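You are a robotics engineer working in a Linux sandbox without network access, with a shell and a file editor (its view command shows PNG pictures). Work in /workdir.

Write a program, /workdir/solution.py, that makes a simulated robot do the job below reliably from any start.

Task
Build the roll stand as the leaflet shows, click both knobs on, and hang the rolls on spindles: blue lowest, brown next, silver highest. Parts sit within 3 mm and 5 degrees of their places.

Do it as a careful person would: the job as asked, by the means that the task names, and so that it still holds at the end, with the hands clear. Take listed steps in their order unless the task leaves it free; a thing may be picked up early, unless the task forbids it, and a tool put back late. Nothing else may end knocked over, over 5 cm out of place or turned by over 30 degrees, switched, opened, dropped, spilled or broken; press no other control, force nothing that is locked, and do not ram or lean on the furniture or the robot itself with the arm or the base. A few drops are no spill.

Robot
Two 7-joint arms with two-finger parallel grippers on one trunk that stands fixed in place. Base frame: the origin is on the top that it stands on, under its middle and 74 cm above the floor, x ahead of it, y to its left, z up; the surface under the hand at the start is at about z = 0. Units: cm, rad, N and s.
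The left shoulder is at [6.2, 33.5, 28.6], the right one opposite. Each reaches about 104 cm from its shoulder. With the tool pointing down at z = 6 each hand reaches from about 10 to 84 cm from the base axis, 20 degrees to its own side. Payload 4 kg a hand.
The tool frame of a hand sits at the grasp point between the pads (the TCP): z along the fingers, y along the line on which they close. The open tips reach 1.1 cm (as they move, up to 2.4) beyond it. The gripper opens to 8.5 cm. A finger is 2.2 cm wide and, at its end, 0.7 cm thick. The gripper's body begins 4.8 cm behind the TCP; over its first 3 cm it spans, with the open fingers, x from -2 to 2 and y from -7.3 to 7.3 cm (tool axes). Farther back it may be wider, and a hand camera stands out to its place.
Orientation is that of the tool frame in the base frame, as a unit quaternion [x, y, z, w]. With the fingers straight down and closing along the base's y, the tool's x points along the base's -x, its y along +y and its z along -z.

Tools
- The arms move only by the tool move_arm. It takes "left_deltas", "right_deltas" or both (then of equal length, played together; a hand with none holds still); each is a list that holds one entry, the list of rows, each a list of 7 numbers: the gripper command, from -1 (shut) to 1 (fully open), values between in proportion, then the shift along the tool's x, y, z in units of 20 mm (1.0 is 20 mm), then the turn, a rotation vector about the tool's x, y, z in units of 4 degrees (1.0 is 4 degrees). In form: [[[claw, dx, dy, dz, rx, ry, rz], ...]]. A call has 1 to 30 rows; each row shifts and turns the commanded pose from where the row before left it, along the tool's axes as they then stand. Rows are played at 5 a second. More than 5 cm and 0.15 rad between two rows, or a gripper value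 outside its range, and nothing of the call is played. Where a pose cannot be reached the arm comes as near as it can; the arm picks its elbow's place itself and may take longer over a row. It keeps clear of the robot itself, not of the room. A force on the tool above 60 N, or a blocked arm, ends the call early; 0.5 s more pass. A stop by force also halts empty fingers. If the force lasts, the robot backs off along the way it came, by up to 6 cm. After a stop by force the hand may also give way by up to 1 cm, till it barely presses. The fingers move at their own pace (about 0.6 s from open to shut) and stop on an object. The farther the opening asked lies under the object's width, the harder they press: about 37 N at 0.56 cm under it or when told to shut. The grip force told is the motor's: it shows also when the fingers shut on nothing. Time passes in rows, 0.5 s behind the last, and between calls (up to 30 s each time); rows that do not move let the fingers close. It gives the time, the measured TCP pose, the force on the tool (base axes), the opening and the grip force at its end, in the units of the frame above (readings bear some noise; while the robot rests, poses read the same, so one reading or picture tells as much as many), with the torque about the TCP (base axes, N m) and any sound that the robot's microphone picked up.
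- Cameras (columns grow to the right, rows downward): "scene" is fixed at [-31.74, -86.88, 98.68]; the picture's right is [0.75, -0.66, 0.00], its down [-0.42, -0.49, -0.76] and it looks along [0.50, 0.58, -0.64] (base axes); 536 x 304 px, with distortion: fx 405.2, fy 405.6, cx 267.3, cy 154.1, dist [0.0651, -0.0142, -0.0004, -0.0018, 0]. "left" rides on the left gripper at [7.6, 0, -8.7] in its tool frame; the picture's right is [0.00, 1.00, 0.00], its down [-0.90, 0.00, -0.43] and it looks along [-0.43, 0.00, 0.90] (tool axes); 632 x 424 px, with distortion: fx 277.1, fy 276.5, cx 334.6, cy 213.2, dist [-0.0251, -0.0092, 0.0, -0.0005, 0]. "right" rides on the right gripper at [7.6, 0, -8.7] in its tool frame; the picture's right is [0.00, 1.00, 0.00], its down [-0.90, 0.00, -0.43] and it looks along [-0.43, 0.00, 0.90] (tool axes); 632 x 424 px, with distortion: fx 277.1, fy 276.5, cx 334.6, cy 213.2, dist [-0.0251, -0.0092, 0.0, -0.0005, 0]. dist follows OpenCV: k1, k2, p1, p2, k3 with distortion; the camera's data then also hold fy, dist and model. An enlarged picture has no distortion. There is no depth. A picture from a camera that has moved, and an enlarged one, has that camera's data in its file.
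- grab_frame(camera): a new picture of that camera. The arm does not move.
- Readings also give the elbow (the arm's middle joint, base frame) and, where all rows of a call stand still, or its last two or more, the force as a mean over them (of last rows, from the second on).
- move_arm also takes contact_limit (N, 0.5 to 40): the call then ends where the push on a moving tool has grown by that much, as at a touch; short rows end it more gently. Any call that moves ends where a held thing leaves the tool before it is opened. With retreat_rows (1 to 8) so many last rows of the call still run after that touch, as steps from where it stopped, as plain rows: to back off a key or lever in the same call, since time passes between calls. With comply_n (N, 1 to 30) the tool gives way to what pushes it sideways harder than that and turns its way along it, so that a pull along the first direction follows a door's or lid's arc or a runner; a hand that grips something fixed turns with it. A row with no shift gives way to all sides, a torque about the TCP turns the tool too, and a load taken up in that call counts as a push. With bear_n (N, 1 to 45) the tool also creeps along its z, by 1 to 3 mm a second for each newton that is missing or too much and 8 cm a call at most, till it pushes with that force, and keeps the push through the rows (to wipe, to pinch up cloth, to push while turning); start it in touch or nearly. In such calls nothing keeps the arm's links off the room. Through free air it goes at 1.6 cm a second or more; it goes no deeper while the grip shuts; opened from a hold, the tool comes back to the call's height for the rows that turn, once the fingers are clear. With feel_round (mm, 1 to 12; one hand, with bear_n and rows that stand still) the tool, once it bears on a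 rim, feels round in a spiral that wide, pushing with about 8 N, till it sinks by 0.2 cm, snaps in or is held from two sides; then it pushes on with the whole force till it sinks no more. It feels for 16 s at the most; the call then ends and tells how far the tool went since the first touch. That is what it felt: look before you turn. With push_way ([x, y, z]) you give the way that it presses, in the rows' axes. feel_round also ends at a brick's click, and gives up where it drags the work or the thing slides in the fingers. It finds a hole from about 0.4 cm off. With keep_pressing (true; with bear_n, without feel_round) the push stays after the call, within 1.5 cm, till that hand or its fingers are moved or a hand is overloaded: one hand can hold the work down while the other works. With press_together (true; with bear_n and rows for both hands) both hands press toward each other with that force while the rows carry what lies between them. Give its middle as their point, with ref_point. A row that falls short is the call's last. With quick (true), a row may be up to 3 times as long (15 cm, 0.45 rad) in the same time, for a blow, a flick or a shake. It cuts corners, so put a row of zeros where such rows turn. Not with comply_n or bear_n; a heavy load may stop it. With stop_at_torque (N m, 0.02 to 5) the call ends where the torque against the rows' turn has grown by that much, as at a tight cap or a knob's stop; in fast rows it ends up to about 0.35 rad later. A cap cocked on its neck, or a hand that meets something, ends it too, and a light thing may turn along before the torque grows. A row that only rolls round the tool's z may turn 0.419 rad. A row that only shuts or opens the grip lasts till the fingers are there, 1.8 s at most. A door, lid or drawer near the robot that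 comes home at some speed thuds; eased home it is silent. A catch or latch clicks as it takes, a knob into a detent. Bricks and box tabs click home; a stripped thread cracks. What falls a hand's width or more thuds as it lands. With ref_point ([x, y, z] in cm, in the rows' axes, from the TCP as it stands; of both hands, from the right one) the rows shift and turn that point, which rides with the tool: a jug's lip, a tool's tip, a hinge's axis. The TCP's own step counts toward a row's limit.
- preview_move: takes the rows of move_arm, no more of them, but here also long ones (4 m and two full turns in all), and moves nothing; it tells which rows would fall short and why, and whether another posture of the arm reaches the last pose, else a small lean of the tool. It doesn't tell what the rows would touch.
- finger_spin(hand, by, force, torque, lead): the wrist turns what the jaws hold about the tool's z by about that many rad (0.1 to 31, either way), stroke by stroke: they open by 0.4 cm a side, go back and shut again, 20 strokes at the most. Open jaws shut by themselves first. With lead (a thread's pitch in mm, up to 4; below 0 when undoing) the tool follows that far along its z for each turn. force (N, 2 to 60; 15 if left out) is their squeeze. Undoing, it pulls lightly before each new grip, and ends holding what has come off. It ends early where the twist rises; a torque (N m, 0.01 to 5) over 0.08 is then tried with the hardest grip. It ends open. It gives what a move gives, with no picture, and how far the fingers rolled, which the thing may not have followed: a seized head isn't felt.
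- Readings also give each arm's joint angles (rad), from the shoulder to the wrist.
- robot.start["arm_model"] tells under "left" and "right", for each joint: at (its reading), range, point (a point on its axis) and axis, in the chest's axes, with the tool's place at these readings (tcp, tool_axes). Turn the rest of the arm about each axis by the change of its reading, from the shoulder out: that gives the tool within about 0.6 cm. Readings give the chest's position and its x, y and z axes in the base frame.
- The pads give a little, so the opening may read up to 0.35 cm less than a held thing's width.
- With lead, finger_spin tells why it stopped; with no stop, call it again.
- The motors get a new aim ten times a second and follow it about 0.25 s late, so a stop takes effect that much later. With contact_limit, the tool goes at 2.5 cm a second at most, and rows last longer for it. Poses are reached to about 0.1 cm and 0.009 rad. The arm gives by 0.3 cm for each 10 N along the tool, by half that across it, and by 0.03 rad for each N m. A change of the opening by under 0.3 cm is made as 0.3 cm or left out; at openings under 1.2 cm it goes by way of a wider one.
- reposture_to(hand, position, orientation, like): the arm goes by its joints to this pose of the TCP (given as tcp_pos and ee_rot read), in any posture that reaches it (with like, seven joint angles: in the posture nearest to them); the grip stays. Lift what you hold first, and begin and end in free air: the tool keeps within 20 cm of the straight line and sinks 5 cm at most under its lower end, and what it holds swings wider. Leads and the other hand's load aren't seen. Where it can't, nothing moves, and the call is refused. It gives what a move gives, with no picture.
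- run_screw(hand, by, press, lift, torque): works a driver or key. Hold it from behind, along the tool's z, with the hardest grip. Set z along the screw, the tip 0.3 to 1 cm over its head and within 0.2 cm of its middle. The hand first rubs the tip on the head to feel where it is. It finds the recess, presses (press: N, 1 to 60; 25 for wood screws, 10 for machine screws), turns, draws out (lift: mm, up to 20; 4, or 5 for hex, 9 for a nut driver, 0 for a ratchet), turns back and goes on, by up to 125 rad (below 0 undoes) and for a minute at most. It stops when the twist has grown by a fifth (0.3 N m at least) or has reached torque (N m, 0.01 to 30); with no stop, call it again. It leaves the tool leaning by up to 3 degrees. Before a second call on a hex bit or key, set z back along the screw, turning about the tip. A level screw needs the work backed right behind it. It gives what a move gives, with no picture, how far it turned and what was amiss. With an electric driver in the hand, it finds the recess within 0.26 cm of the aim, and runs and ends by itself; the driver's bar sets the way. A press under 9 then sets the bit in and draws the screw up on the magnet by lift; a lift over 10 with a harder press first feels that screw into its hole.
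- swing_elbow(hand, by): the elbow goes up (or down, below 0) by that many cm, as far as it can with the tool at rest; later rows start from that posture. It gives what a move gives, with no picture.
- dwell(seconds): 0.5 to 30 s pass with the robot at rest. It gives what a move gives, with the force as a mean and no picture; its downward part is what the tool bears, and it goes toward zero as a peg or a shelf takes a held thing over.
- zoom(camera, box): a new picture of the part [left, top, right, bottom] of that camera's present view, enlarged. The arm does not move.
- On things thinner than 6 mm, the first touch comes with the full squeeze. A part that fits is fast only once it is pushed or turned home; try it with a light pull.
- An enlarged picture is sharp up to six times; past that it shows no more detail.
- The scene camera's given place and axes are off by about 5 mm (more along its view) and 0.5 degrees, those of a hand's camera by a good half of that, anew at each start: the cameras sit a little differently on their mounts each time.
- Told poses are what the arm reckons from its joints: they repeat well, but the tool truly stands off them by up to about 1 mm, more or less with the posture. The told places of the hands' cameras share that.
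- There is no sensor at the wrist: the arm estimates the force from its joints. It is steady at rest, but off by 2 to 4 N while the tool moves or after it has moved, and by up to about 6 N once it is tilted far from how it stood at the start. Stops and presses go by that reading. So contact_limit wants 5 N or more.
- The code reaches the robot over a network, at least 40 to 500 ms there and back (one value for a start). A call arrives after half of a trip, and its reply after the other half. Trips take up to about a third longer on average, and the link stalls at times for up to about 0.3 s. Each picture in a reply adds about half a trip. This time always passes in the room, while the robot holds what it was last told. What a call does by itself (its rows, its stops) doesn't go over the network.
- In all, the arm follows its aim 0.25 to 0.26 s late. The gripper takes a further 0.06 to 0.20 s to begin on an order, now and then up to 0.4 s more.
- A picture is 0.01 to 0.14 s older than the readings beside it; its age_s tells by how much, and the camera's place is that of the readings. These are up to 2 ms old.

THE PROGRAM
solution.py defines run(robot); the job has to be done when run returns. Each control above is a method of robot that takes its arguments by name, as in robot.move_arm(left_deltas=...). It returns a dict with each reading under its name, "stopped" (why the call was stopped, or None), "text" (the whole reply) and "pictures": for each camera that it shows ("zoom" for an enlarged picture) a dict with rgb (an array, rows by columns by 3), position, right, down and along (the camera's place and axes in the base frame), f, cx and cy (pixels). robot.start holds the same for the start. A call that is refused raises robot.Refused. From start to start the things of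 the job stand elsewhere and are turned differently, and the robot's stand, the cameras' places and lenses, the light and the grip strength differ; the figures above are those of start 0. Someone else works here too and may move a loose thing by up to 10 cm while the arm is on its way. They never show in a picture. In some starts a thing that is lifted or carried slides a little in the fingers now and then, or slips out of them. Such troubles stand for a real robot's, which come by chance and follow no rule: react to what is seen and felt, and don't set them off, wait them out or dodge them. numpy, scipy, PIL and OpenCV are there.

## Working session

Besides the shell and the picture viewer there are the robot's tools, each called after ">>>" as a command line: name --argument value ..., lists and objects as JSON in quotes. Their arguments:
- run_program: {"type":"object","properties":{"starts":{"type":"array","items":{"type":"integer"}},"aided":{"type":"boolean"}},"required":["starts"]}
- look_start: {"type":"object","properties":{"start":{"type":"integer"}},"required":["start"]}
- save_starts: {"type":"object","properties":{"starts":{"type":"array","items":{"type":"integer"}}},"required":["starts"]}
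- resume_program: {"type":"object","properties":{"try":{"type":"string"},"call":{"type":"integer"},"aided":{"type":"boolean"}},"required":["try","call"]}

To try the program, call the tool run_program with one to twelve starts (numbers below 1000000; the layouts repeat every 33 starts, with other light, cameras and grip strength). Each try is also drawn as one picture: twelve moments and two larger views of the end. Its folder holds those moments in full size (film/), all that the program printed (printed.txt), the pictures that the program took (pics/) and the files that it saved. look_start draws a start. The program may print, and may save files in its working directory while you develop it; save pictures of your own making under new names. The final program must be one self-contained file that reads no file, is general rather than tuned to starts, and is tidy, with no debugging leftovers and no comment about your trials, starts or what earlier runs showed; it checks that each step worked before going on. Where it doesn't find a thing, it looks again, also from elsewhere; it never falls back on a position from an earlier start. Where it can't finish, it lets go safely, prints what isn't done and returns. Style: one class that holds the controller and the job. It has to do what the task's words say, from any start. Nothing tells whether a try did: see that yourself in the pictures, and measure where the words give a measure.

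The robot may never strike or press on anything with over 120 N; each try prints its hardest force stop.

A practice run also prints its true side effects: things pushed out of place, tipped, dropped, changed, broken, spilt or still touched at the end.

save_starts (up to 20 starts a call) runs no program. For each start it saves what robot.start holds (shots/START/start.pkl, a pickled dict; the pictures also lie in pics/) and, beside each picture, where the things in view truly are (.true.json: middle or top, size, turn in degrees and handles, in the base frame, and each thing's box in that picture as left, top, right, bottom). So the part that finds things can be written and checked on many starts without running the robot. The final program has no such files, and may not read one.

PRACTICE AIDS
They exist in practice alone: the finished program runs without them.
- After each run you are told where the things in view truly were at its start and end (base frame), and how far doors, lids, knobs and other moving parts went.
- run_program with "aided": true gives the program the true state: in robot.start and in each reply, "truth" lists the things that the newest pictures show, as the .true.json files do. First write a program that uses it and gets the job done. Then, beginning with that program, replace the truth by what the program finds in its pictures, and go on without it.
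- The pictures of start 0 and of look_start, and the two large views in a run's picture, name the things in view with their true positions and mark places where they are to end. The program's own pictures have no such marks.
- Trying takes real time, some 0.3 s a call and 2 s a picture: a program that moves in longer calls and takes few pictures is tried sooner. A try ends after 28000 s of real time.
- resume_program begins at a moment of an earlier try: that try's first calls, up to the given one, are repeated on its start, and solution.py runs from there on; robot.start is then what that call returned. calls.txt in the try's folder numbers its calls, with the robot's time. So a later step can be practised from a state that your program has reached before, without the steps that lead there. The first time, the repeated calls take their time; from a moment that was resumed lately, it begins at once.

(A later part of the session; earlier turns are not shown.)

```bash
cd /workdir && wc -l dev/p[0-9]_*.py && cat dev/p1_shapes.py
```

```text
   591 dev/p1_shapes.py
   398 dev/p2_arm.py
   231 dev/p3_vision.py
   136 dev/p4_survey.py
   184 dev/p5_handle.py
   396 dev/p6_job.py
  1936 total
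"""Builds the roll stand of the leaflet and hangs the three rolls on it.

Parts are found by fitting their outlines to the pictures of the hand cameras.  Grips and paths are
chosen with a model of the arms and the bench, and each step is checked before the next begins.
Lengths are in cm, angles in degrees (joints in rad), and poses are 4 x 4 matrices.
"""
import heapq
import itertools
from functools import lru_cache, partial
from types import SimpleNamespace as Record

import cv2
import numpy as np
from scipy import fft
from scipy.spatial.transform import Rotation

HANDS = ("left", "right")
OTHER = {"left": "right", "right": "left"}
X, Y, Z = np.eye(3)
OPEN = 8.5


# ---------------------------------------------------------------- poses

def shift(x=0.0, y=0.0, z=0.0):
    pose = np.eye(4)
    pose[:3, 3] = x, y, z
    return pose


def turn(axis, degrees):
    pose = np.eye(4)
    pose[:3, :3] = cv2.Rodrigues(np.asarray(axis, float) * np.radians(degrees))[0]
    return pose


def frame(x, y, origin=(0, 0, 0)):
    """The pose with this x axis, and its y axis as near to y as can be."""
    pose = shift(*origin)
    z = unit(np.cross(x, y))
    pose[:3, :3] = np.column_stack([unit(x), np.cross(z, unit(x)), z])
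    return pose


def motion(step):
    """The pose for six numbers: a shift and a rotation vector in degrees."""
    return shift(*step[:3]) @ turn(step[3:], 1.0)


def gap(a, b):
    """The six numbers that lead from pose a to pose b, in a's axes."""
    between = inverse(a) @ b
    return np.r_[between[:3, 3], Rotation.from_matrix(between[:3, :3]).as_rotvec(degrees=True)]


def inverse(pose):
    back = np.eye(4)
    back[:3, :3] = pose[:3, :3].T
    back[:3, 3] = -pose[:3, :3].T @ pose[:3, 3]
    return back


def moved(pose, points):
    return points @ pose[:3, :3].T + pose[:3, 3]


def norm(vectors):
    return np.sqrt(np.sum(np.square(vectors), axis=-1))


def unit(vectors):
    return np.asarray(vectors, float) / np.maximum(norm(vectors), 1e-9)[..., None]


def heading(vector):
    return np.degrees(np.arctan2(vector[1], vector[0]))


def angle(a, b):
    return np.degrees(np.arccos(np.clip(unit(a) @ unit(b), -1, 1)))


def carried(pose, balls):
    """Balls are rows of x, y, z and radius."""
    return np.c_[moved(pose, balls[:, :3]), balls[:, 3]]


def apart(balls, others):
    """The least distance between two sets of balls."""
    squares = np.sum(balls[:, :3] ** 2, 1)[:, None] + np.sum(others[:, :3] ** 2, 1) - 2 * balls[:, :3] @ others[:, :3].T
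    return np.min(np.sqrt(np.maximum(squares, 0)) - balls[:, 3:] - others[:, 3], initial=np.inf)


def spaced(a, b, step):
    """Evenly spaced points between a and b, the ends left out."""
    count = max(1, int(round(norm(np.subtract(b, a)) / step)))
    return np.add(a, np.outer((np.arange(count) + 0.5) / count, np.subtract(b, a)))


def levelled(pose):
    """The pose flat on the bench that has this one's place and heading."""
    return shift(*pose[:2, 3]) @ turn(Z, heading(pose[:3, 0]))


def upright(pose):
    """Whether the x axis, which is a knob's way from bore to top, points up."""
    return pose[2, 0] > 0.8


def level_ways(a, b):
    """The two ways round from pose a to pose b along which the x axis stays level, the shorter first."""
    yaws = [heading(pose[:3, 0]) for pose in (a, b)]
    spins = [np.degrees(np.arctan2(pose[2, 1], pose[2, 2])) for pose in (a, b)]
    short = (yaws[1] - yaws[0] + 180) % 360 - 180
    for turned in (short, short - np.copysign(360, short)):
        ends = np.r_[a[:3, 3], yaws[0], spins[0]], np.r_[b[:3, 3], yaws[0] + turned, spins[1]]
        yield [shift(*at[:3]) @ turn(Z, at[3]) @ turn(X, at[4]) for at in np.linspace(*ends, int(abs(turned) / 21) + 3)]


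def line(stops, step=4.0, degrees=8.0):
    """Poses along the straight lines through the stops, the first stop left out."""
    poses = []
    for a, b in zip(stops, stops[1:]):
        way = gap(a, b)
        count = max(1, int(np.ceil(norm(way[:3]) / step)), int(np.ceil(norm(way[3:]) / degrees)))
        poses += [a @ motion(way * (k + 1) / count) for k in range(count)]
    return poses


# ---------------------------------------------------------------- shapes

GRID, CELL = 0.05, 0.5


def solid(rings, span=None, place=np.eye(4)):
    """An outline with its holes, drawn out along z over the span, or without a span spun about x."""
    rings = [np.array(ring, float) for ring in rings]
    if span is None:
        rings = [np.vstack([rings[0], rings[0][::-1] * [1, -1]])]
    low, high = rings[0].min(0), rings[0].max(0)
    corner = low - 1.0
    inside = np.zeros(np.ceil((high + 1.0 - corner) / GRID).astype(int)[::-1], np.uint8)
    cv2.fillPoly(inside, [np.round((ring - corner) / GRID * 16).astype(np.int32) for ring in rings], 1, shift=4)
    field = GRID * (cv2.distanceTransform(1 - inside, cv2.DIST_L2, 5) - cv2.distanceTransform(inside, cv2.DIST_L2, 5))
    depth = span or (low[1], high[1])
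    return Record(rings=rings, span=span, place=place, back=inverse(place), corner=corner, field=field + GRID * inside,
                  low=np.r_[low, depth[0]], high=np.r_[high, depth[1]])


def depth_in(piece, points):
    """Signed distance to a solid, of points in its own axes."""
    flat = points[..., :2] if piece.span else np.stack([points[..., 0], norm(points[..., 1:])], -1)
    cell = (flat - piece.corner) / GRID
    held = np.clip(cell, 0, np.array(piece.field.shape[::-1]) - 1)
    index = np.rint(held).astype(int)
    across = piece.field[index[..., 1], index[..., 0]]
    beyond = GRID * norm(cell - held)
    across = np.where(beyond > 0, np.maximum(np.hypot(across, beyond), 0.9 + beyond), across)
    if not piece.span:
        return across
    along = np.maximum(piece.span[0] - points[..., 2], points[..., 2] - piece.span[1])
    return np.where((across > 0) & (along > 0), np.hypot(across, along), np.maximum(across, along))


def distance(shape, points):
    return np.min([depth_in(piece, moved(piece.back, points)) for piece in shape.solids], axis=0)


def edge_points(piece, step):
    """Rows of point, direction and the normals of both faces, along the sharp edges of a solid."""
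    rows = []
    if not piece.span:
        profile = piece.rings[0][:len(piece.rings[0]) // 2]
        if np.all(profile[0] == profile[-1]):
            profile = np.vstack([profile, profile[1]])
        for before, at, after in zip(profile, profile[1:], profile[2:]):
            normals = unit(np.array([at - before, after - at]))[:, ::-1] * [-1, 1]
            for a in np.linspace(0, 2 * np.pi, max(16, int(2 * np.pi * at[1] / step)), endpoint=False):
                out = np.array([0, np.cos(a), np.sin(a)])
                rows.append([at[0] * X + at[1] * out, np.cross(X, out)] + [n[0] * X + n[1] * out for n in normals])
    for k, ring in enumerate(piece.rings if piece.span else []):
        ring = np.c_[ring, np.zeros(len(ring))]
        ways = unit(np.roll(ring, -1, 0) - ring)
        outward = np.sign(np.cross(ring, np.roll(ring, -1, 0))[:, 2].sum()) * (-1 if k else 1)
        normals = outward * np.cross(ways, Z)
        for i, (a, b) in enumerate(zip(ring, np.roll(ring, -1, 0))):
            for height, face in zip(piece.span, (-Z, Z)):
                rows += [[p + height * Z, ways[i], normals[i], face] for p in spaced(a, b, step)]
            if angle(ways[i - 1], ways[i]) > 24:
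                rows += [[p, Z, normals[i - 1], normals[i]]
                         for p in spaced(a + piece.span[0] * Z, a + piece.span[1] * Z, step)]
    rows = np.array(rows) @ piece.place[:3, :3].T
    rows[:, 0] += piece.place[:3, 3]
    return rows


def limb_points(piece, eye, step):
    """Rows like those of edge_points, along the outline that a spun solid shows to the eye."""
    eye, profile = moved(piece.back, eye), piece.rings[0][:len(piece.rings[0]) // 2]
    rows = [np.zeros((0, 4, 3))]
    for a, b in zip(profile, profile[1:]):
        ahead, up = unit(b - a)
        if ahead > 0.5 and a[1] > 0:
            x, radius = spaced(a, b, step).T
            reach = np.clip((radius + up * (eye[0] - x) / ahead) / max(norm(eye[1:]), 1e-6), -1, 1)
            for side in (-1, 1):
                round_by = np.arctan2(eye[2], eye[1]) + side * np.arccos(reach)
                out = np.c_[0 * x, np.cos(round_by), np.sin(round_by)]
                points, normals = np.outer(x, X) + radius[:, None] * out, ahead * out - up * X
                lean = 0.3 * unit(eye - points)
                rows.append(np.stack([points, ahead * X + up * out, normals + lean, normals - lean], 1)[abs(reach) < 1])
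    rows = np.vstack(rows) @ piece.place[:3, :3].T
    rows[:, 0] += piece.place[:3, 3]
    return rows


def skin_points(piece, step):
    """Rows of point and normal, spread over the faces of a solid."""
    rows = []
    if piece.span:
        cells = np.array(list(itertools.product(*[spaced([a], [b], step)[:, 0] for a, b in zip(piece.low, piece.high)][:2], [0.0])))
        cells = cells[depth_in(piece, cells + np.mean(piece.span) * Z) < -0.2]
        rows += [[p + height * Z, face] for height, face in zip(piece.span, (-Z, Z)) for p in cells]
        ring = np.c_[piece.rings[0], np.full(len(piece.rings[0]), np.mean(piece.span))]
        outward = np.sign(np.cross(ring, np.roll(ring, -1, 0))[:, 2].sum())
        for a, b in zip(ring, np.roll(ring, -1, 0)):
            rows += [[p, outward * np.cross(unit(b - a), Z)] for p in spaced(a, b, step)]
    else:
        profile = piece.rings[0][:len(piece.rings[0]) // 2]
        for a, b in zip(profile, profile[1:]):
            n = unit(b - a)[::-1] * [-1, 1]
            for p, t in itertools.product(spaced(a, b, step), np.linspace(0, 2 * np.pi, 12, endpoint=False)):
                out = np.array([0, np.cos(t), np.sin(t)])
                rows.append([p[0] * X + p[1] * out, n[0] * X + n[1] * out])
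    rows = np.array(rows) @ piece.place[:3, :3].T
    rows[:, 0] += piece.place[:3, 3]
    return rows


def shape(solids, colour=None, step=0.4, width=None):
    """A rigid thing; width is what the fingers span when they hold it."""
    edges = np.vstack([edge_points(piece, step) for piece in solids])
    skin = np.vstack([skin_points(piece, 2 * step) for piece in solids])
    points = np.vstack([edges[::2, 0], skin[:, 0]])
    middle = (points.min(0) + points.max(0)) / 2
    return Record(solids=solids, colour=colour, width=width, edges=edges, skin=skin, points=points, step=step,
                  middle=middle, radius=norm(points - middle).max())


def oblong(x, y, radius=0.0, at=(0, 0)):
    """Outline with half sizes x and y, and rounded corners."""
    ring = []
    for k, signs in enumerate([(1, 1), (-1, 1), (-1, -1), (1, -1)]):
        for a in np.radians(90 * k + (np.linspace(0, 90, 5) if radius else np.zeros(1))):
            ring.append(np.multiply(signs, [x - radius, y - radius]) + radius * np.array([np.cos(a), np.sin(a)]) + at)
    return ring


def circle(radius, at):
    return [np.add(at, [radius * np.cos(a), radius * np.sin(a)]) for a in np.radians(np.arange(0, 360, 20))]


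def mirrored(half):
    return [(-x, y) for x, y in half[::-1]] + list(half)


def notch(x, floor, half, rise, flare):
    """A panel's notch, from its higher side to its lower one."""
    top, (wider, lower) = floor + rise, flare
    side = [(half + wider, top), (half, top - lower), (half, floor)]
    return [(x + a, y) for a, y in side] + [(x - a, y) for a, y in side[::-1]]


def roll_shape(radius, width, colour):
    profile = [(-ROLL_END, CORE), (-ROLL_END, radius), (ROLL_END, radius), (ROLL_END, CORE), (-ROLL_END, CORE)]
    return shape([solid([profile])], colour, width=width)


def tray_shape(cradles, height, reach):
    posts = [solid([oblong(reach, 0.5, at=(x, y))], (1, height)) for x in cradles for y in (-7.7, 7.7)]
    return shape([solid([oblong(15, 15)], (0, 1))] + posts, "grey", step=1.0)


# The stand's axes: x along the spindles, y from the low front to the high back, z up from the bench.
SLOT_X, BASE_TOP = 11.3, 2.0
RAIL_Y, RAIL_FLOOR, RAIL_NOTCH = -9.2, 2.3, 1.2
STUD_Y, POST_TOP, STUD_TOP = 9.3, 12.6, 14.7
SEATS = {"silver": (5.5, 7.8), "brown": (0.0, 5.8), "blue": (-5.5, 3.8)}
CORE, SPINDLE_RADIUS, NECK_RADIUS, SPINDLE_END, ROLL_END = 1.3, 0.8, 0.4, 14.5, 9.97
SAG = CORE - SPINDLE_RADIUS
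KNOB_HEIGHT = KNOB_WIDTH = 2.1
KNOB_LEVELS = KNOB_HEIGHT / 2 + np.array([0, 1, BASE_TOP, BASE_TOP + POST_TOP + 1])

PANEL_OUTLINE = ([(-10.5, 0), (-6, 0), (-6, -0.8), (-5.8, -1), (5.8, -1), (6, -0.8), (6, 0), (10.5, 0),
                  (10.5, POST_TOP), (8.3, POST_TOP), (8.3, 9.8)]
                 + notch(*SEATS["silver"], 0.55, 2.0, (0.35, 0.7)) + [(3.7, 9.8), (1.8, 7.8)]
                 + notch(*SEATS["brown"], 0.55, 2.0, (0.35, 0.7)) + [(-1.8, 7.8), (-3.7, 5.8)]
                 + notch(*SEATS["blue"], 0.55, 2.0, (0.35, 0.7)) + [(-7.3, 5.8), (-8.0, 3.5)]
                 + notch(RAIL_Y, RAIL_FLOOR, 0.59, 1.2, (0.12, 0.3)) + [(-10.5, 3.5)])
STUD = solid([[(0, 0), (0, 0.4), (2.0, 0.4), (2.1, 0.3), (2.1, 0)]], place=frame(Y, -X, (STUD_Y, POST_TOP, 0)))
SLOTS = [oblong(0.65, 6.05, at=(x, 0)) for x in (-SLOT_X, SLOT_X)]
SHAPES = {
    "base": shape([solid([oblong(13.5, 11, 1.0)] + SLOTS, (0, BASE_TOP))] + [solid([slot], (0, 0.9)) for slot in SLOTS],
                  "wood", step=0.5),
    "panel": shape([solid([PANEL_OUTLINE], (-0.6, 0.6)), STUD], "wood", step=0.3, width=1.2),
    "rail": shape([solid([mirrored([(10.5, -1.5), (10.65, -1.2), (10.65, -0.3), (11.95, -0.3), (11.95, -1.2),
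                                    (12.1, -1.5), (13.3, -1.5), (13.3, 1.5)])], (-0.5, 0.5))], "dark", step=0.3, width=1.0),
    "tie": shape([solid([oblong(13.3, 1.4, 0.55)] + [circle(0.5, (x, 0)) for x in (-SLOT_X, SLOT_X)],
                        (-0.5, 0.5))], "dark", step=0.3, width=2.8),
    "knob": shape([solid([[(-1.05, 0.6), (-1.05, 0.92), (0.6, 1.04), (1.05, 0.68), (1.05, 0), (0.35, 0), (0.35, 0.45),
                           (-0.9, 0.45), (-1.05, 0.6)]])], "red", step=0.15, width=KNOB_WIDTH),
    "spindle": shape([solid([mirrored([(10.1, 0.8), (10.45, NECK_RADIUS), (12.15, NECK_RADIUS), (12.5, 0.8), (14.25, 0.8),
                                       (SPINDLE_END, 0.55), (SPINDLE_END, 0)])])], "white", step=0.3, width=1.6),
    "silver": roll_shape(1.77, 3.5, "silver"),
    "brown": roll_shape(2.2, 4.3, "brown"),
    "blue": roll_shape(2.07, 4.1, "blue"),
    "left tray": tray_shape((-11, -4, 3.3), 3.5, 2.5),
    "right tray": tray_shape((-7.3, -2.5, 2.3, 7.6), 2.4, 1.7),
    "mast foot": shape([solid([oblong(9.5, 3, at=(-1.5, 0))], (0, 11)), solid([circle(5.5, (0, 0))], (0, 8))], step=3.0),
}
UPRIGHT, ON_END, DOWN = frame(X, Z), frame(Z, Y), frame(-X, Y)
CAMERA, CAMERA_PITCH = np.array([7.65, 0, -8.66]), 25.4

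# How each kind of part rests at first, and the leeway of that guess.
FLAT, RACKED, LOOSE = (0.7, 0.7, 0.1, 0.2, 0.2, 2.5), (0.8, 0.8, 0.1, 0.7, 0.3, 2.5), (0.8, 0.8, 0.9, 0.1, 4.0, 2.5)
< truncated lines 334-342 >
...1.5) @ ON_END, (0.5, 0.5, 0.5, 1, 1, 0.1))]}
FALLEN = {kind: [(shift(z=height + 0.8) @ turn(X, flip), (0.8, 0.8, 0.8, 4.0, 4.0, 2.5)) for flip in (0, 180)[:1 + (kind == "panel")]]
          for kind, height in dict(panel=0.6, rail=0.5, tie=0.5, spindle=0.8, silver=1.75, brown=2.15, blue=2.05, knob=1.0).items()}
STANCES = [ON_END, ON_END @ turn(Z, 180)] + [turn(Z, yaw) for yaw in range(0, 360, 30)]

# Where the parts belong, in the stand's axes, and the offsets from there by which they come in.
PLACES = {"panel": [shift(x, 0, BASE_TOP) @ frame(Y, Z) for x in (-SLOT_X, SLOT_X)],
          "rail": [shift(0, RAIL_Y, BASE_TOP + RAIL_FLOOR - RAIL_NOTCH + 1.5) @ UPRIGHT],
          "tie": [shift(0, STUD_Y, BASE_TOP + POST_TOP + 0.5)],
          "knob": [shift(x, STUD_Y, BASE_TOP + POST_TOP + 1 + KNOB_HEIGHT / 2) @ ON_END for x in (-SLOT_X, SLOT_X)],
          **{roll: [shift(0, y, BASE_TOP + floor + NECK_RADIUS - SAG)] for roll, (y, floor) in SEATS.items()}}
ENTRIES = {"panel": [(0, 0, 4.0), (0, 0, 1.6)], "rail": [(0, 0, 6.0), (0, 0, 3.0)], "tie": [(0, 0, 5.0), (0, 0, 2.6)],
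           "knob": [(0, 0, 4.5), (0, 0, 1.8)], **dict.fromkeys(SEATS, [(0, -2, 16.0), (0, -1, 6.0), (0, 0, 3.3)])}

# A spindle's way into a roll, as offsets from there: first alongside it, where both cameras see both, then through.
ASIDE, ALONGSIDE, BEFORE, BEGUN = (-26.0, 6.2, 0), (-4.5, 6.2, 0), (-26.0, 0, 0), (-23.0, 0, 0)

# How far a load may have slid in the fingers: along the tool's x and z, and about its y.
SLIDES = [shift(x, 0, z) @ turn(Y, pitch) for x, z in ((0, 0), (0, 0.8), (0, 1.6), (-1, 0.3), (1, 0.3)) for pitch in (0, 8, -8, 16, -16, 26, -26)]

# Where a stud may be, from where it was seen.
NEARBY = np.array(list(itertools.product(np.linspace(-0.6, 0.6, 41), repeat=2)))


def viewpoint(target, reach, yaw, lean=0.0):
    """The tool pose whose camera looks at the target from so far, leaning so much from straight down."""
    camera = shift(*target) @ turn(Z, yaw) @ turn(Y, -lean) @ DOWN @ shift(z=-reach)
    return camera @ turn(Y, CAMERA_PITCH) @ shift(*-CAMERA)


def tip_depth(opening):
    """How far the finger tips reach beyond the TCP at this opening."""
    return np.sqrt(5.72 ** 2 - (3.71 - (OPEN - opening) / 2) ** 2) - 3.25


@lru_cache(maxsize=None)
def finger_pieces(opening):
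    """Convex pieces of one finger: half width along x, and outline in the tool's y and z."""
    pad, tip = opening / 2, tip_depth(opening)
    knuckle = [np.interp(opening, (0, 3, 5.5, OPEN), v) for v in ((5.7, 6.1, 6.3, 6.35), (-6.7, -7.3, -8.05, -9.0))]
    return [(1.1, [(pad, tip), (pad + 0.7, tip), (pad + 0.7, tip - 3.8), (pad, tip - 3.8)]),
            (0.7, [(pad + 0.7, tip - 0.7), (pad + 1.3, tip - 0.7), (pad + 2.8, tip - 4.2), (pad + 0.7, tip - 3.8)]),
            (1.4, [(pad + 1.3, tip - 3.8), (pad + 3.1, tip - 4.6), (knuckle[0] + 0.65, knuckle[1]),
                   (knuckle[0], knuckle[1] - 0.6), (pad + 1.3, tip - 5.4)]),
            (1.9, [(pad + 0.1, tip - 3.9), (pad + 1.3, tip - 3.9), (2.2, -8.0), (0.7, -8.0)])]


@lru_cache(maxsize=None)
def hand_balls(opening):
    """The hand as rows of x, y, z and radius in the tool's axes, with the room that each needs."""
    balls = []
    for k, (half, outline) in enumerate(finger_pieces(opening)):
        for a, b in zip(outline, outline[1:] + outline[:1]):
            for y, z in [a] + list(spaced(a, b, 0.6 if k < 2 else 1.0)):
                balls += [(x, side * y, z, 0.1 if k < 2 else 0.3) for x in (-half, 0, half) for side in (-1, 1)]
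    balls += [(x, y, -5.8, 1.5) for x in (-1, 1) for y in (-2, 0, 2)]
    balls += [(0, y, -8.3, 3.0) for y in (-2, 2)]
    balls += [(0, 0, z, 4.6) for z in (-11.5, -14.5)] + [(0, 0, z, 5.0) for z in (-18, -22, -26)]
    balls += [(x, y, z, 1.7) for x, z in ((8.0, -9.4), (8.6, -11.0), (5.5, -11.8)) for y in (-1.1, 1.1)]
    balls += [(-4.0, y, z, 1.9) for y in (-1.2, 1.2) for z in (-9.5, -11.8)]
    balls += [(5.0, y, -16.5, 3.4) for y in (-2.2, 2.2)]
    return np.array(balls)


# ---------------------------------------------------------------- holds

# Holds for turning a knob over: the angle off its top, where the tips are, the cost, and the fingers' clearance.
TURNING_HOLDS = [(90, 0.35, 0.6, 4.0, 2.0), (90, 0.35, 0.6, 4.5, 1.0), (90, 0.35, 0.25, 5.0, 0.8), (75, 0.3, 0.5, 4.2, 1.4),
                 (60, 0.2, 0.25, 4.6, 1.4), (45, 0, 0, 5.0, 1.4), (135, 0, 0, 5.0, 1.4), (150, 0.2, -0.15, 5.3, 1.4)]


def pinches(kind, tips, way, across, pitches, clearance, cost=0.0):
    """Holds with the finger tips at a point of the part: cost, tool pose in the part's axes, and opening."""
    part, found = SHAPES[kind], []
    balls = hand_balls(part.width)
    balls = balls[balls[:, 3] > 0.2]
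    for pitch in pitches:
        hold = (frame(np.cross(across, way), across, tips) @ shift(z=-0.9) @ turn(Y, pitch)
                @ shift(z=0.9 - tip_depth(part.width)))
        if np.min(distance(part, moved(hold, balls[:, :3])) - balls[:, 3]) > 0.1:
            found.append((cost + abs(pitch - pitches[0]) / 15, hold, part.width + clearance))
    return found


@lru_cache(maxsize=None)
def holds(kind):
    """The ways to hold a kind of part, the best first; the camera is mostly on the side of the nearer end."""
    some, many = (0, 15, -15), (0, 15, -15, 30, -30, 45, -45)
    if kind == "panel":
        found = [hold for side, cost in ((-1, 0.0), (1, 0.3)) for depth, more in ((5.8, 0.0), (6.5, 0.5))
                 for hold in pinches(kind, (2.4, depth, 0), -Y, side * Z, many[:5], 1.8, cost + more)]
    elif kind == "rail":
        found = pinches(kind, (4.5, -0.1, 0), -Y, Z, many, 2.0) + pinches(kind, (4.5, 0.3, 0), -Y, Z, many, 2.0, 0.5)
    elif kind == "tie":
        found = pinches(kind, (4.5, 0, -0.8), -Z, -Y, many, 1.6) + pinches(kind, (4.5, 0, -0.25), -Z, -Y, many, 1.6, 0.8)
    elif kind == "knob":
        found = [hold for tips, cost in ((-0.6, 0.0), (-0.25, 0.7))
                 for hold in pinches(kind, (tips, 0, 0), -X, Y, many, 2.0, cost)]
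        for side, (degrees, x, z, cost, clearance) in itertools.product((1, -1), TURNING_HOLDS):
            hold = shift(x, 0, side * z) @ turn(Y, side * degrees - 90) @ shift(z=-tip_depth(KNOB_WIDTH))
            found.append((cost, hold, KNOB_WIDTH + clearance))
    elif kind == "spindle":
        found = [hold for x, tips, pitch, cost in ((-13.75, -0.9, 25, 0.0), (-13.65, -0.9, 15, 0.6), (-13.45, -0.9, 0, 1.6), (-13.45, -0.5, 0, 2.3))
                 for hold in pinches(kind, (x, 0, tips), -Z, -Y, [pitch], 1.8, cost)]
    else:
        found = [hold for tips, cost in ((-0.9, 0.0), (-0.5, 0.6)) for hold in pinches(kind, (0.9, 0, tips), -Z, -Y, some, 1.6, cost)]
        found += [hold for x in (0.9, 2.3, -2.3, 3.5, -3.5) for hold in pinches(kind, (x, 0, -0.7), -Z, -Y, some, 1.0, 1.4 * abs(x))]
    return sorted(found, key=lambda hold: hold[0])


def twins(kind, pose):
    """All poses in which the part looks as it does in this one."""
    if kind == "panel":
        return [pose]
    if kind in ("rail", "tie"):
        flips = [np.eye(4), turn(Y, 180)] + [turn(X, 180), turn(Z, 180)] * (kind == "tie")
        return [pose @ flip for flip in flips]
    if abs(pose[2, 0]) < 0.8:
        pose = frame(pose[:3, 0], np.cross(Z, pose[:3, 0]), pose[:3, 3])
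    if kind == "knob":
        return [pose @ turn(X, spin) for spin in range(0, 360, 30 if abs(pose[2, 0]) > 0.8 else 15)]
    spins = [0] + [side * spin for spin in (8, 14, 20, 27, 35, 45, 54, 62, 70) for side in (1, -1)]
    return [pose @ turn(Z, flip) @ turn(X, spin) for flip in (0, 180) for spin in spins]


# ---------------------------------------------------------------- pictures

# Mean and spread of log(red / green), log(blue / green) and log(green), against the bench's colour.
COLOURS = {"wood": ((0.12, -0.39, -0.35), (0.07, 0.12, 0.55)), "dark": ((0.21, -0.02, -0.95), (0.08, 0.10, 0.50)),
           "red": ((0.85, 0.10, -1.20), (0.30, 0.20, 0.70)), "white": ((-0.03, 0.08, 0.20), (0.06, 0.07, 0.33)),
           "blue": ((-0.55, 0.50, -0.50), (0.20, 0.18, 0.60)), "brown": ((0.28, -0.41, -0.65), (0.07, 0.13, 0.50)),
           "silver": ((-0.01, 0.04, -0.30), (0.09, 0.14, 0.90)), "grey": ((-0.06, 0.14, -0.45), (0.06, 0.07, 0.35))}


def likeness(tints, colour):
    """From 0 to 1, how much these tints look like the colour."""
    mean, spread = COLOURS[colour]
    return 1 / (1 + (np.sum(np.square((tints - np.float32(mean)) / np.float32(spread)), -1) / 4) ** 2)


def project(view, points):
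    """Pixels and depths of points in a view."""
    seen = moved(inverse(view.pose), points)
    depth = seen[..., 2]
    flat = seen[..., :2] / np.maximum(depth, 0.3)[..., None]
    k1, k2, p1, p2, k3 = view.dist
    square = np.minimum(np.sum(flat ** 2, -1, keepdims=True), 2.4)
    flat = flat * (1 + square * (k1 + square * (k2 + square * k3)) + 2 * (np.clip(flat, -2, 2) @ [p2, p1])[..., None]) + square * [p2, p1]
    return flat * view.focal + view.centre, depth


def sample(image, pixels):
    if not len(pixels):
        return np.zeros(pixels.shape[:-1] + image.shape[2:])
    maps = np.float32(pixels).reshape(len(pixels), -1, 2)
    found = cv2.remap(image, maps, None, cv2.INTER_LINEAR, borderMode=cv2.BORDER_REPLICATE)
    return found.reshape(pixels.shape[:-1] + image.shape[2:])


def in_sight(view, pixels, depths):
    """Which points lie in the picture and not behind the robot."""
    inside = np.all((pixels > 5) & (pixels < np.array(view.image.shape[1::-1]) - 6), -1) & (depths > 3)
    return inside & (depths < sample(view.screen, pixels / 4))


def hidden(points, eye, part, margin):
    """Which points this part hides from the eye."""
    back = inverse(part.pose)
    points, shape = moved(back, points), part.shape
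    rays = unit(moved(back, eye) - points)
    nearest = np.sum((shape.middle - points) * rays, 1)
    half = np.sqrt(np.maximum((shape.radius + 0.5) ** 2 - norm(shape.middle - points) ** 2 + nearest ** 2, 0))
    gone, end = np.maximum(nearest - half, 0.2), np.minimum(nearest + half, norm(moved(back, eye) - points))
    found, going = np.zeros(len(points), bool), np.flatnonzero(end > gone)
    while len(going):
        clear = distance(shape, points[going] + gone[going, None] * rays[going])
        found[going] = clear < margin
        gone[going] += np.maximum(clear - margin, 0.3)
        going = going[~found[going] & (gone[going] < end[going])]
    return found


def outline(part, view, others):
    """The part's edges in sight: points, pixels, outward directions, pixels per cm of shift, and which are its rim."""
    eye = view.pose[:3, 3]
    own_eye = moved(inverse(part.pose), eye)
    rows = np.vstack([part.shape.edges] + [limb_points(piece, own_eye, part.shape.step)
                                           for piece in part.shape.solids if not piece.span])
    rays = unit(own_eye - rows[:, 0])
    facing = np.sum(rows[:, 2:] * rays[:, None], -1)
    keep = (facing.max(1) > 0.1) & (norm(np.cross(rays, rows[:, 1])) > 0.3)
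    rows, rim = rows[keep] @ part.pose[:3, :3].T, facing[keep].min(1) < 0.03
    points = rows[:, 0] + part.pose[:3, 3]
    keep = in_sight(view, *project(view, points)) if len(points) else np.zeros(0, bool)
    for other in [part] + [thing for thing in others if thing is not part]:
        keep[keep] = ~hidden(points[keep], eye, other, -0.06 if other is part else 0.03)
    rows, rim, points = rows[keep], rim[keep], points[keep]
    pixels = project(view, points)[0]
    slopes = (project(view, points[:, None] + 0.01 * np.eye(3))[0] - pixels[:, None]) / 0.01
    across = unit(np.einsum("nij,ni->nj", slopes, rows[:, 1]))[:, ::-1] * [1, -1]
    across *= np.where(np.einsum("nij,ni,nj->n", slopes, rows[:, 2] + rows[:, 3], across) < 0, -1, 1)[:, None]
    return Record(points=points, pixels=pixels, across=across, rim=rim, gain=np.einsum("nij,nj->ni", slopes, across))


def steps_across(view, edges, colour, reach):
    """The likeliest colour steps across each edge, within reach pixels: their offsets and weights."""
    offsets = np.arange(-reach - 3, reach + 3.1, 0.5)
    lines = edges.pixels[:, None] + offsets[:, None] * edges.across[:, None]
    along = edges.across[:, None, ::-1] * [1.2, -1.2]
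    before, on, after = [sample(view.image, lines + k * along) for k in (-1, 0, 1)]
    strip = (before + on + after) / 3
    level = (strip[:, :-8] + strip[:, 8:]) / 2

    def size(change):
        plain = np.sum(change * unit(level), -1)
        return np.sqrt(np.maximum(5 * np.sum(change ** 2, -1) - 4 * plain ** 2, 0))

    rise = size(strip[:, 6:-2] - strip[:, 2:-6])
    slant = size((after - before)[:, 4:-4]) / 1.2
    low, top, high = rise[:, :-2], rise[:, 1:-1], rise[:, 2:]
    places = offsets[5:-5] + 0.25 * (high - low) / np.maximum(2 * top - low - high, 1e-6) * ((top >= low) & (top > high))
    weights = ((top >= low) & (top > high)) * top ** 2 / (top ** 2 + (0.06 * norm(level[:, 1:-1]) + 4) ** 2 + 2 * slant[:, 1:-1] ** 2)
    like = likeness(sample(view.tints, lines), colour)
    inner, outer = like[:, 1:-9], like[:, 9:-1]
    weights *= np.where(edges.rim[:, None], (0.2 + 0.8 * inner) * (1 - 0.4 * outer), 0.2 + 0.6 * np.maximum(inner, outer))
    best = np.argsort(-weights, 1)[:, :3 + int(reach / 6)]
    return np.take_along_axis(places, best, 1), np.take_along_axis(weights, best, 1)


def edge_field(image, strong):
    """Cosine and sine of twice the direction across each edge, faded out where the step is less than strong."""
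    down, right = np.gradient(image, axis=(0, 1))
    return np.array([np.sum(right ** 2 - down ** 2, -1), 2 * np.sum(right * down, -1)]) / (np.sum(right ** 2 + down ** 2, -1) + strong ** 2)


def leverage(edges, pose):
    """How each edge moves in the picture with the six numbers of a motion about this pose."""
    return np.c_[edges.gain @ pose[:3, :3], np.radians(np.cross(edges.points - pose[:3, 3], edges.gain)) @ pose[:3, :3]]


def align(slopes, places, weights, scales, firsts, expected, spread, blurs):
    """From each first guess, the motion that lays the edges on colour steps; gives the best one."""
    tries, noise = firsts, np.hypot(0.5, 0.025 * scales)
    for blur in blurs:
        width = np.hypot(noise + 0.3, blur * scales)
        off = places - (tries @ slopes.T)[..., None]
        votes = weights * np.exp(-0.5 * (off / width[:, None]) ** 2)
        total = votes.sum(-1) + 0.2
        trust = 0.25 / (total * (noise ** 2 + 0.1 * (blur * scales) ** 2))
        normal = (slopes.T * (trust * votes.sum(-1))[:, None]) @ slopes + np.diag(1 / spread ** 2)
        pull = (trust * np.sum(votes * off, -1)) @ slopes + (expected - tries) / spread ** 2
        tries = tries + np.linalg.solve(normal, pull[..., None])[..., 0]
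    merit = 0.25 * np.log(total).sum(1) - 0.5 * np.sum(((tries - expected) / spread) ** 2, 1)
    return tries[np.argmax(merit)]


class Trouble(Exception):
    """A step did not work out."""
```

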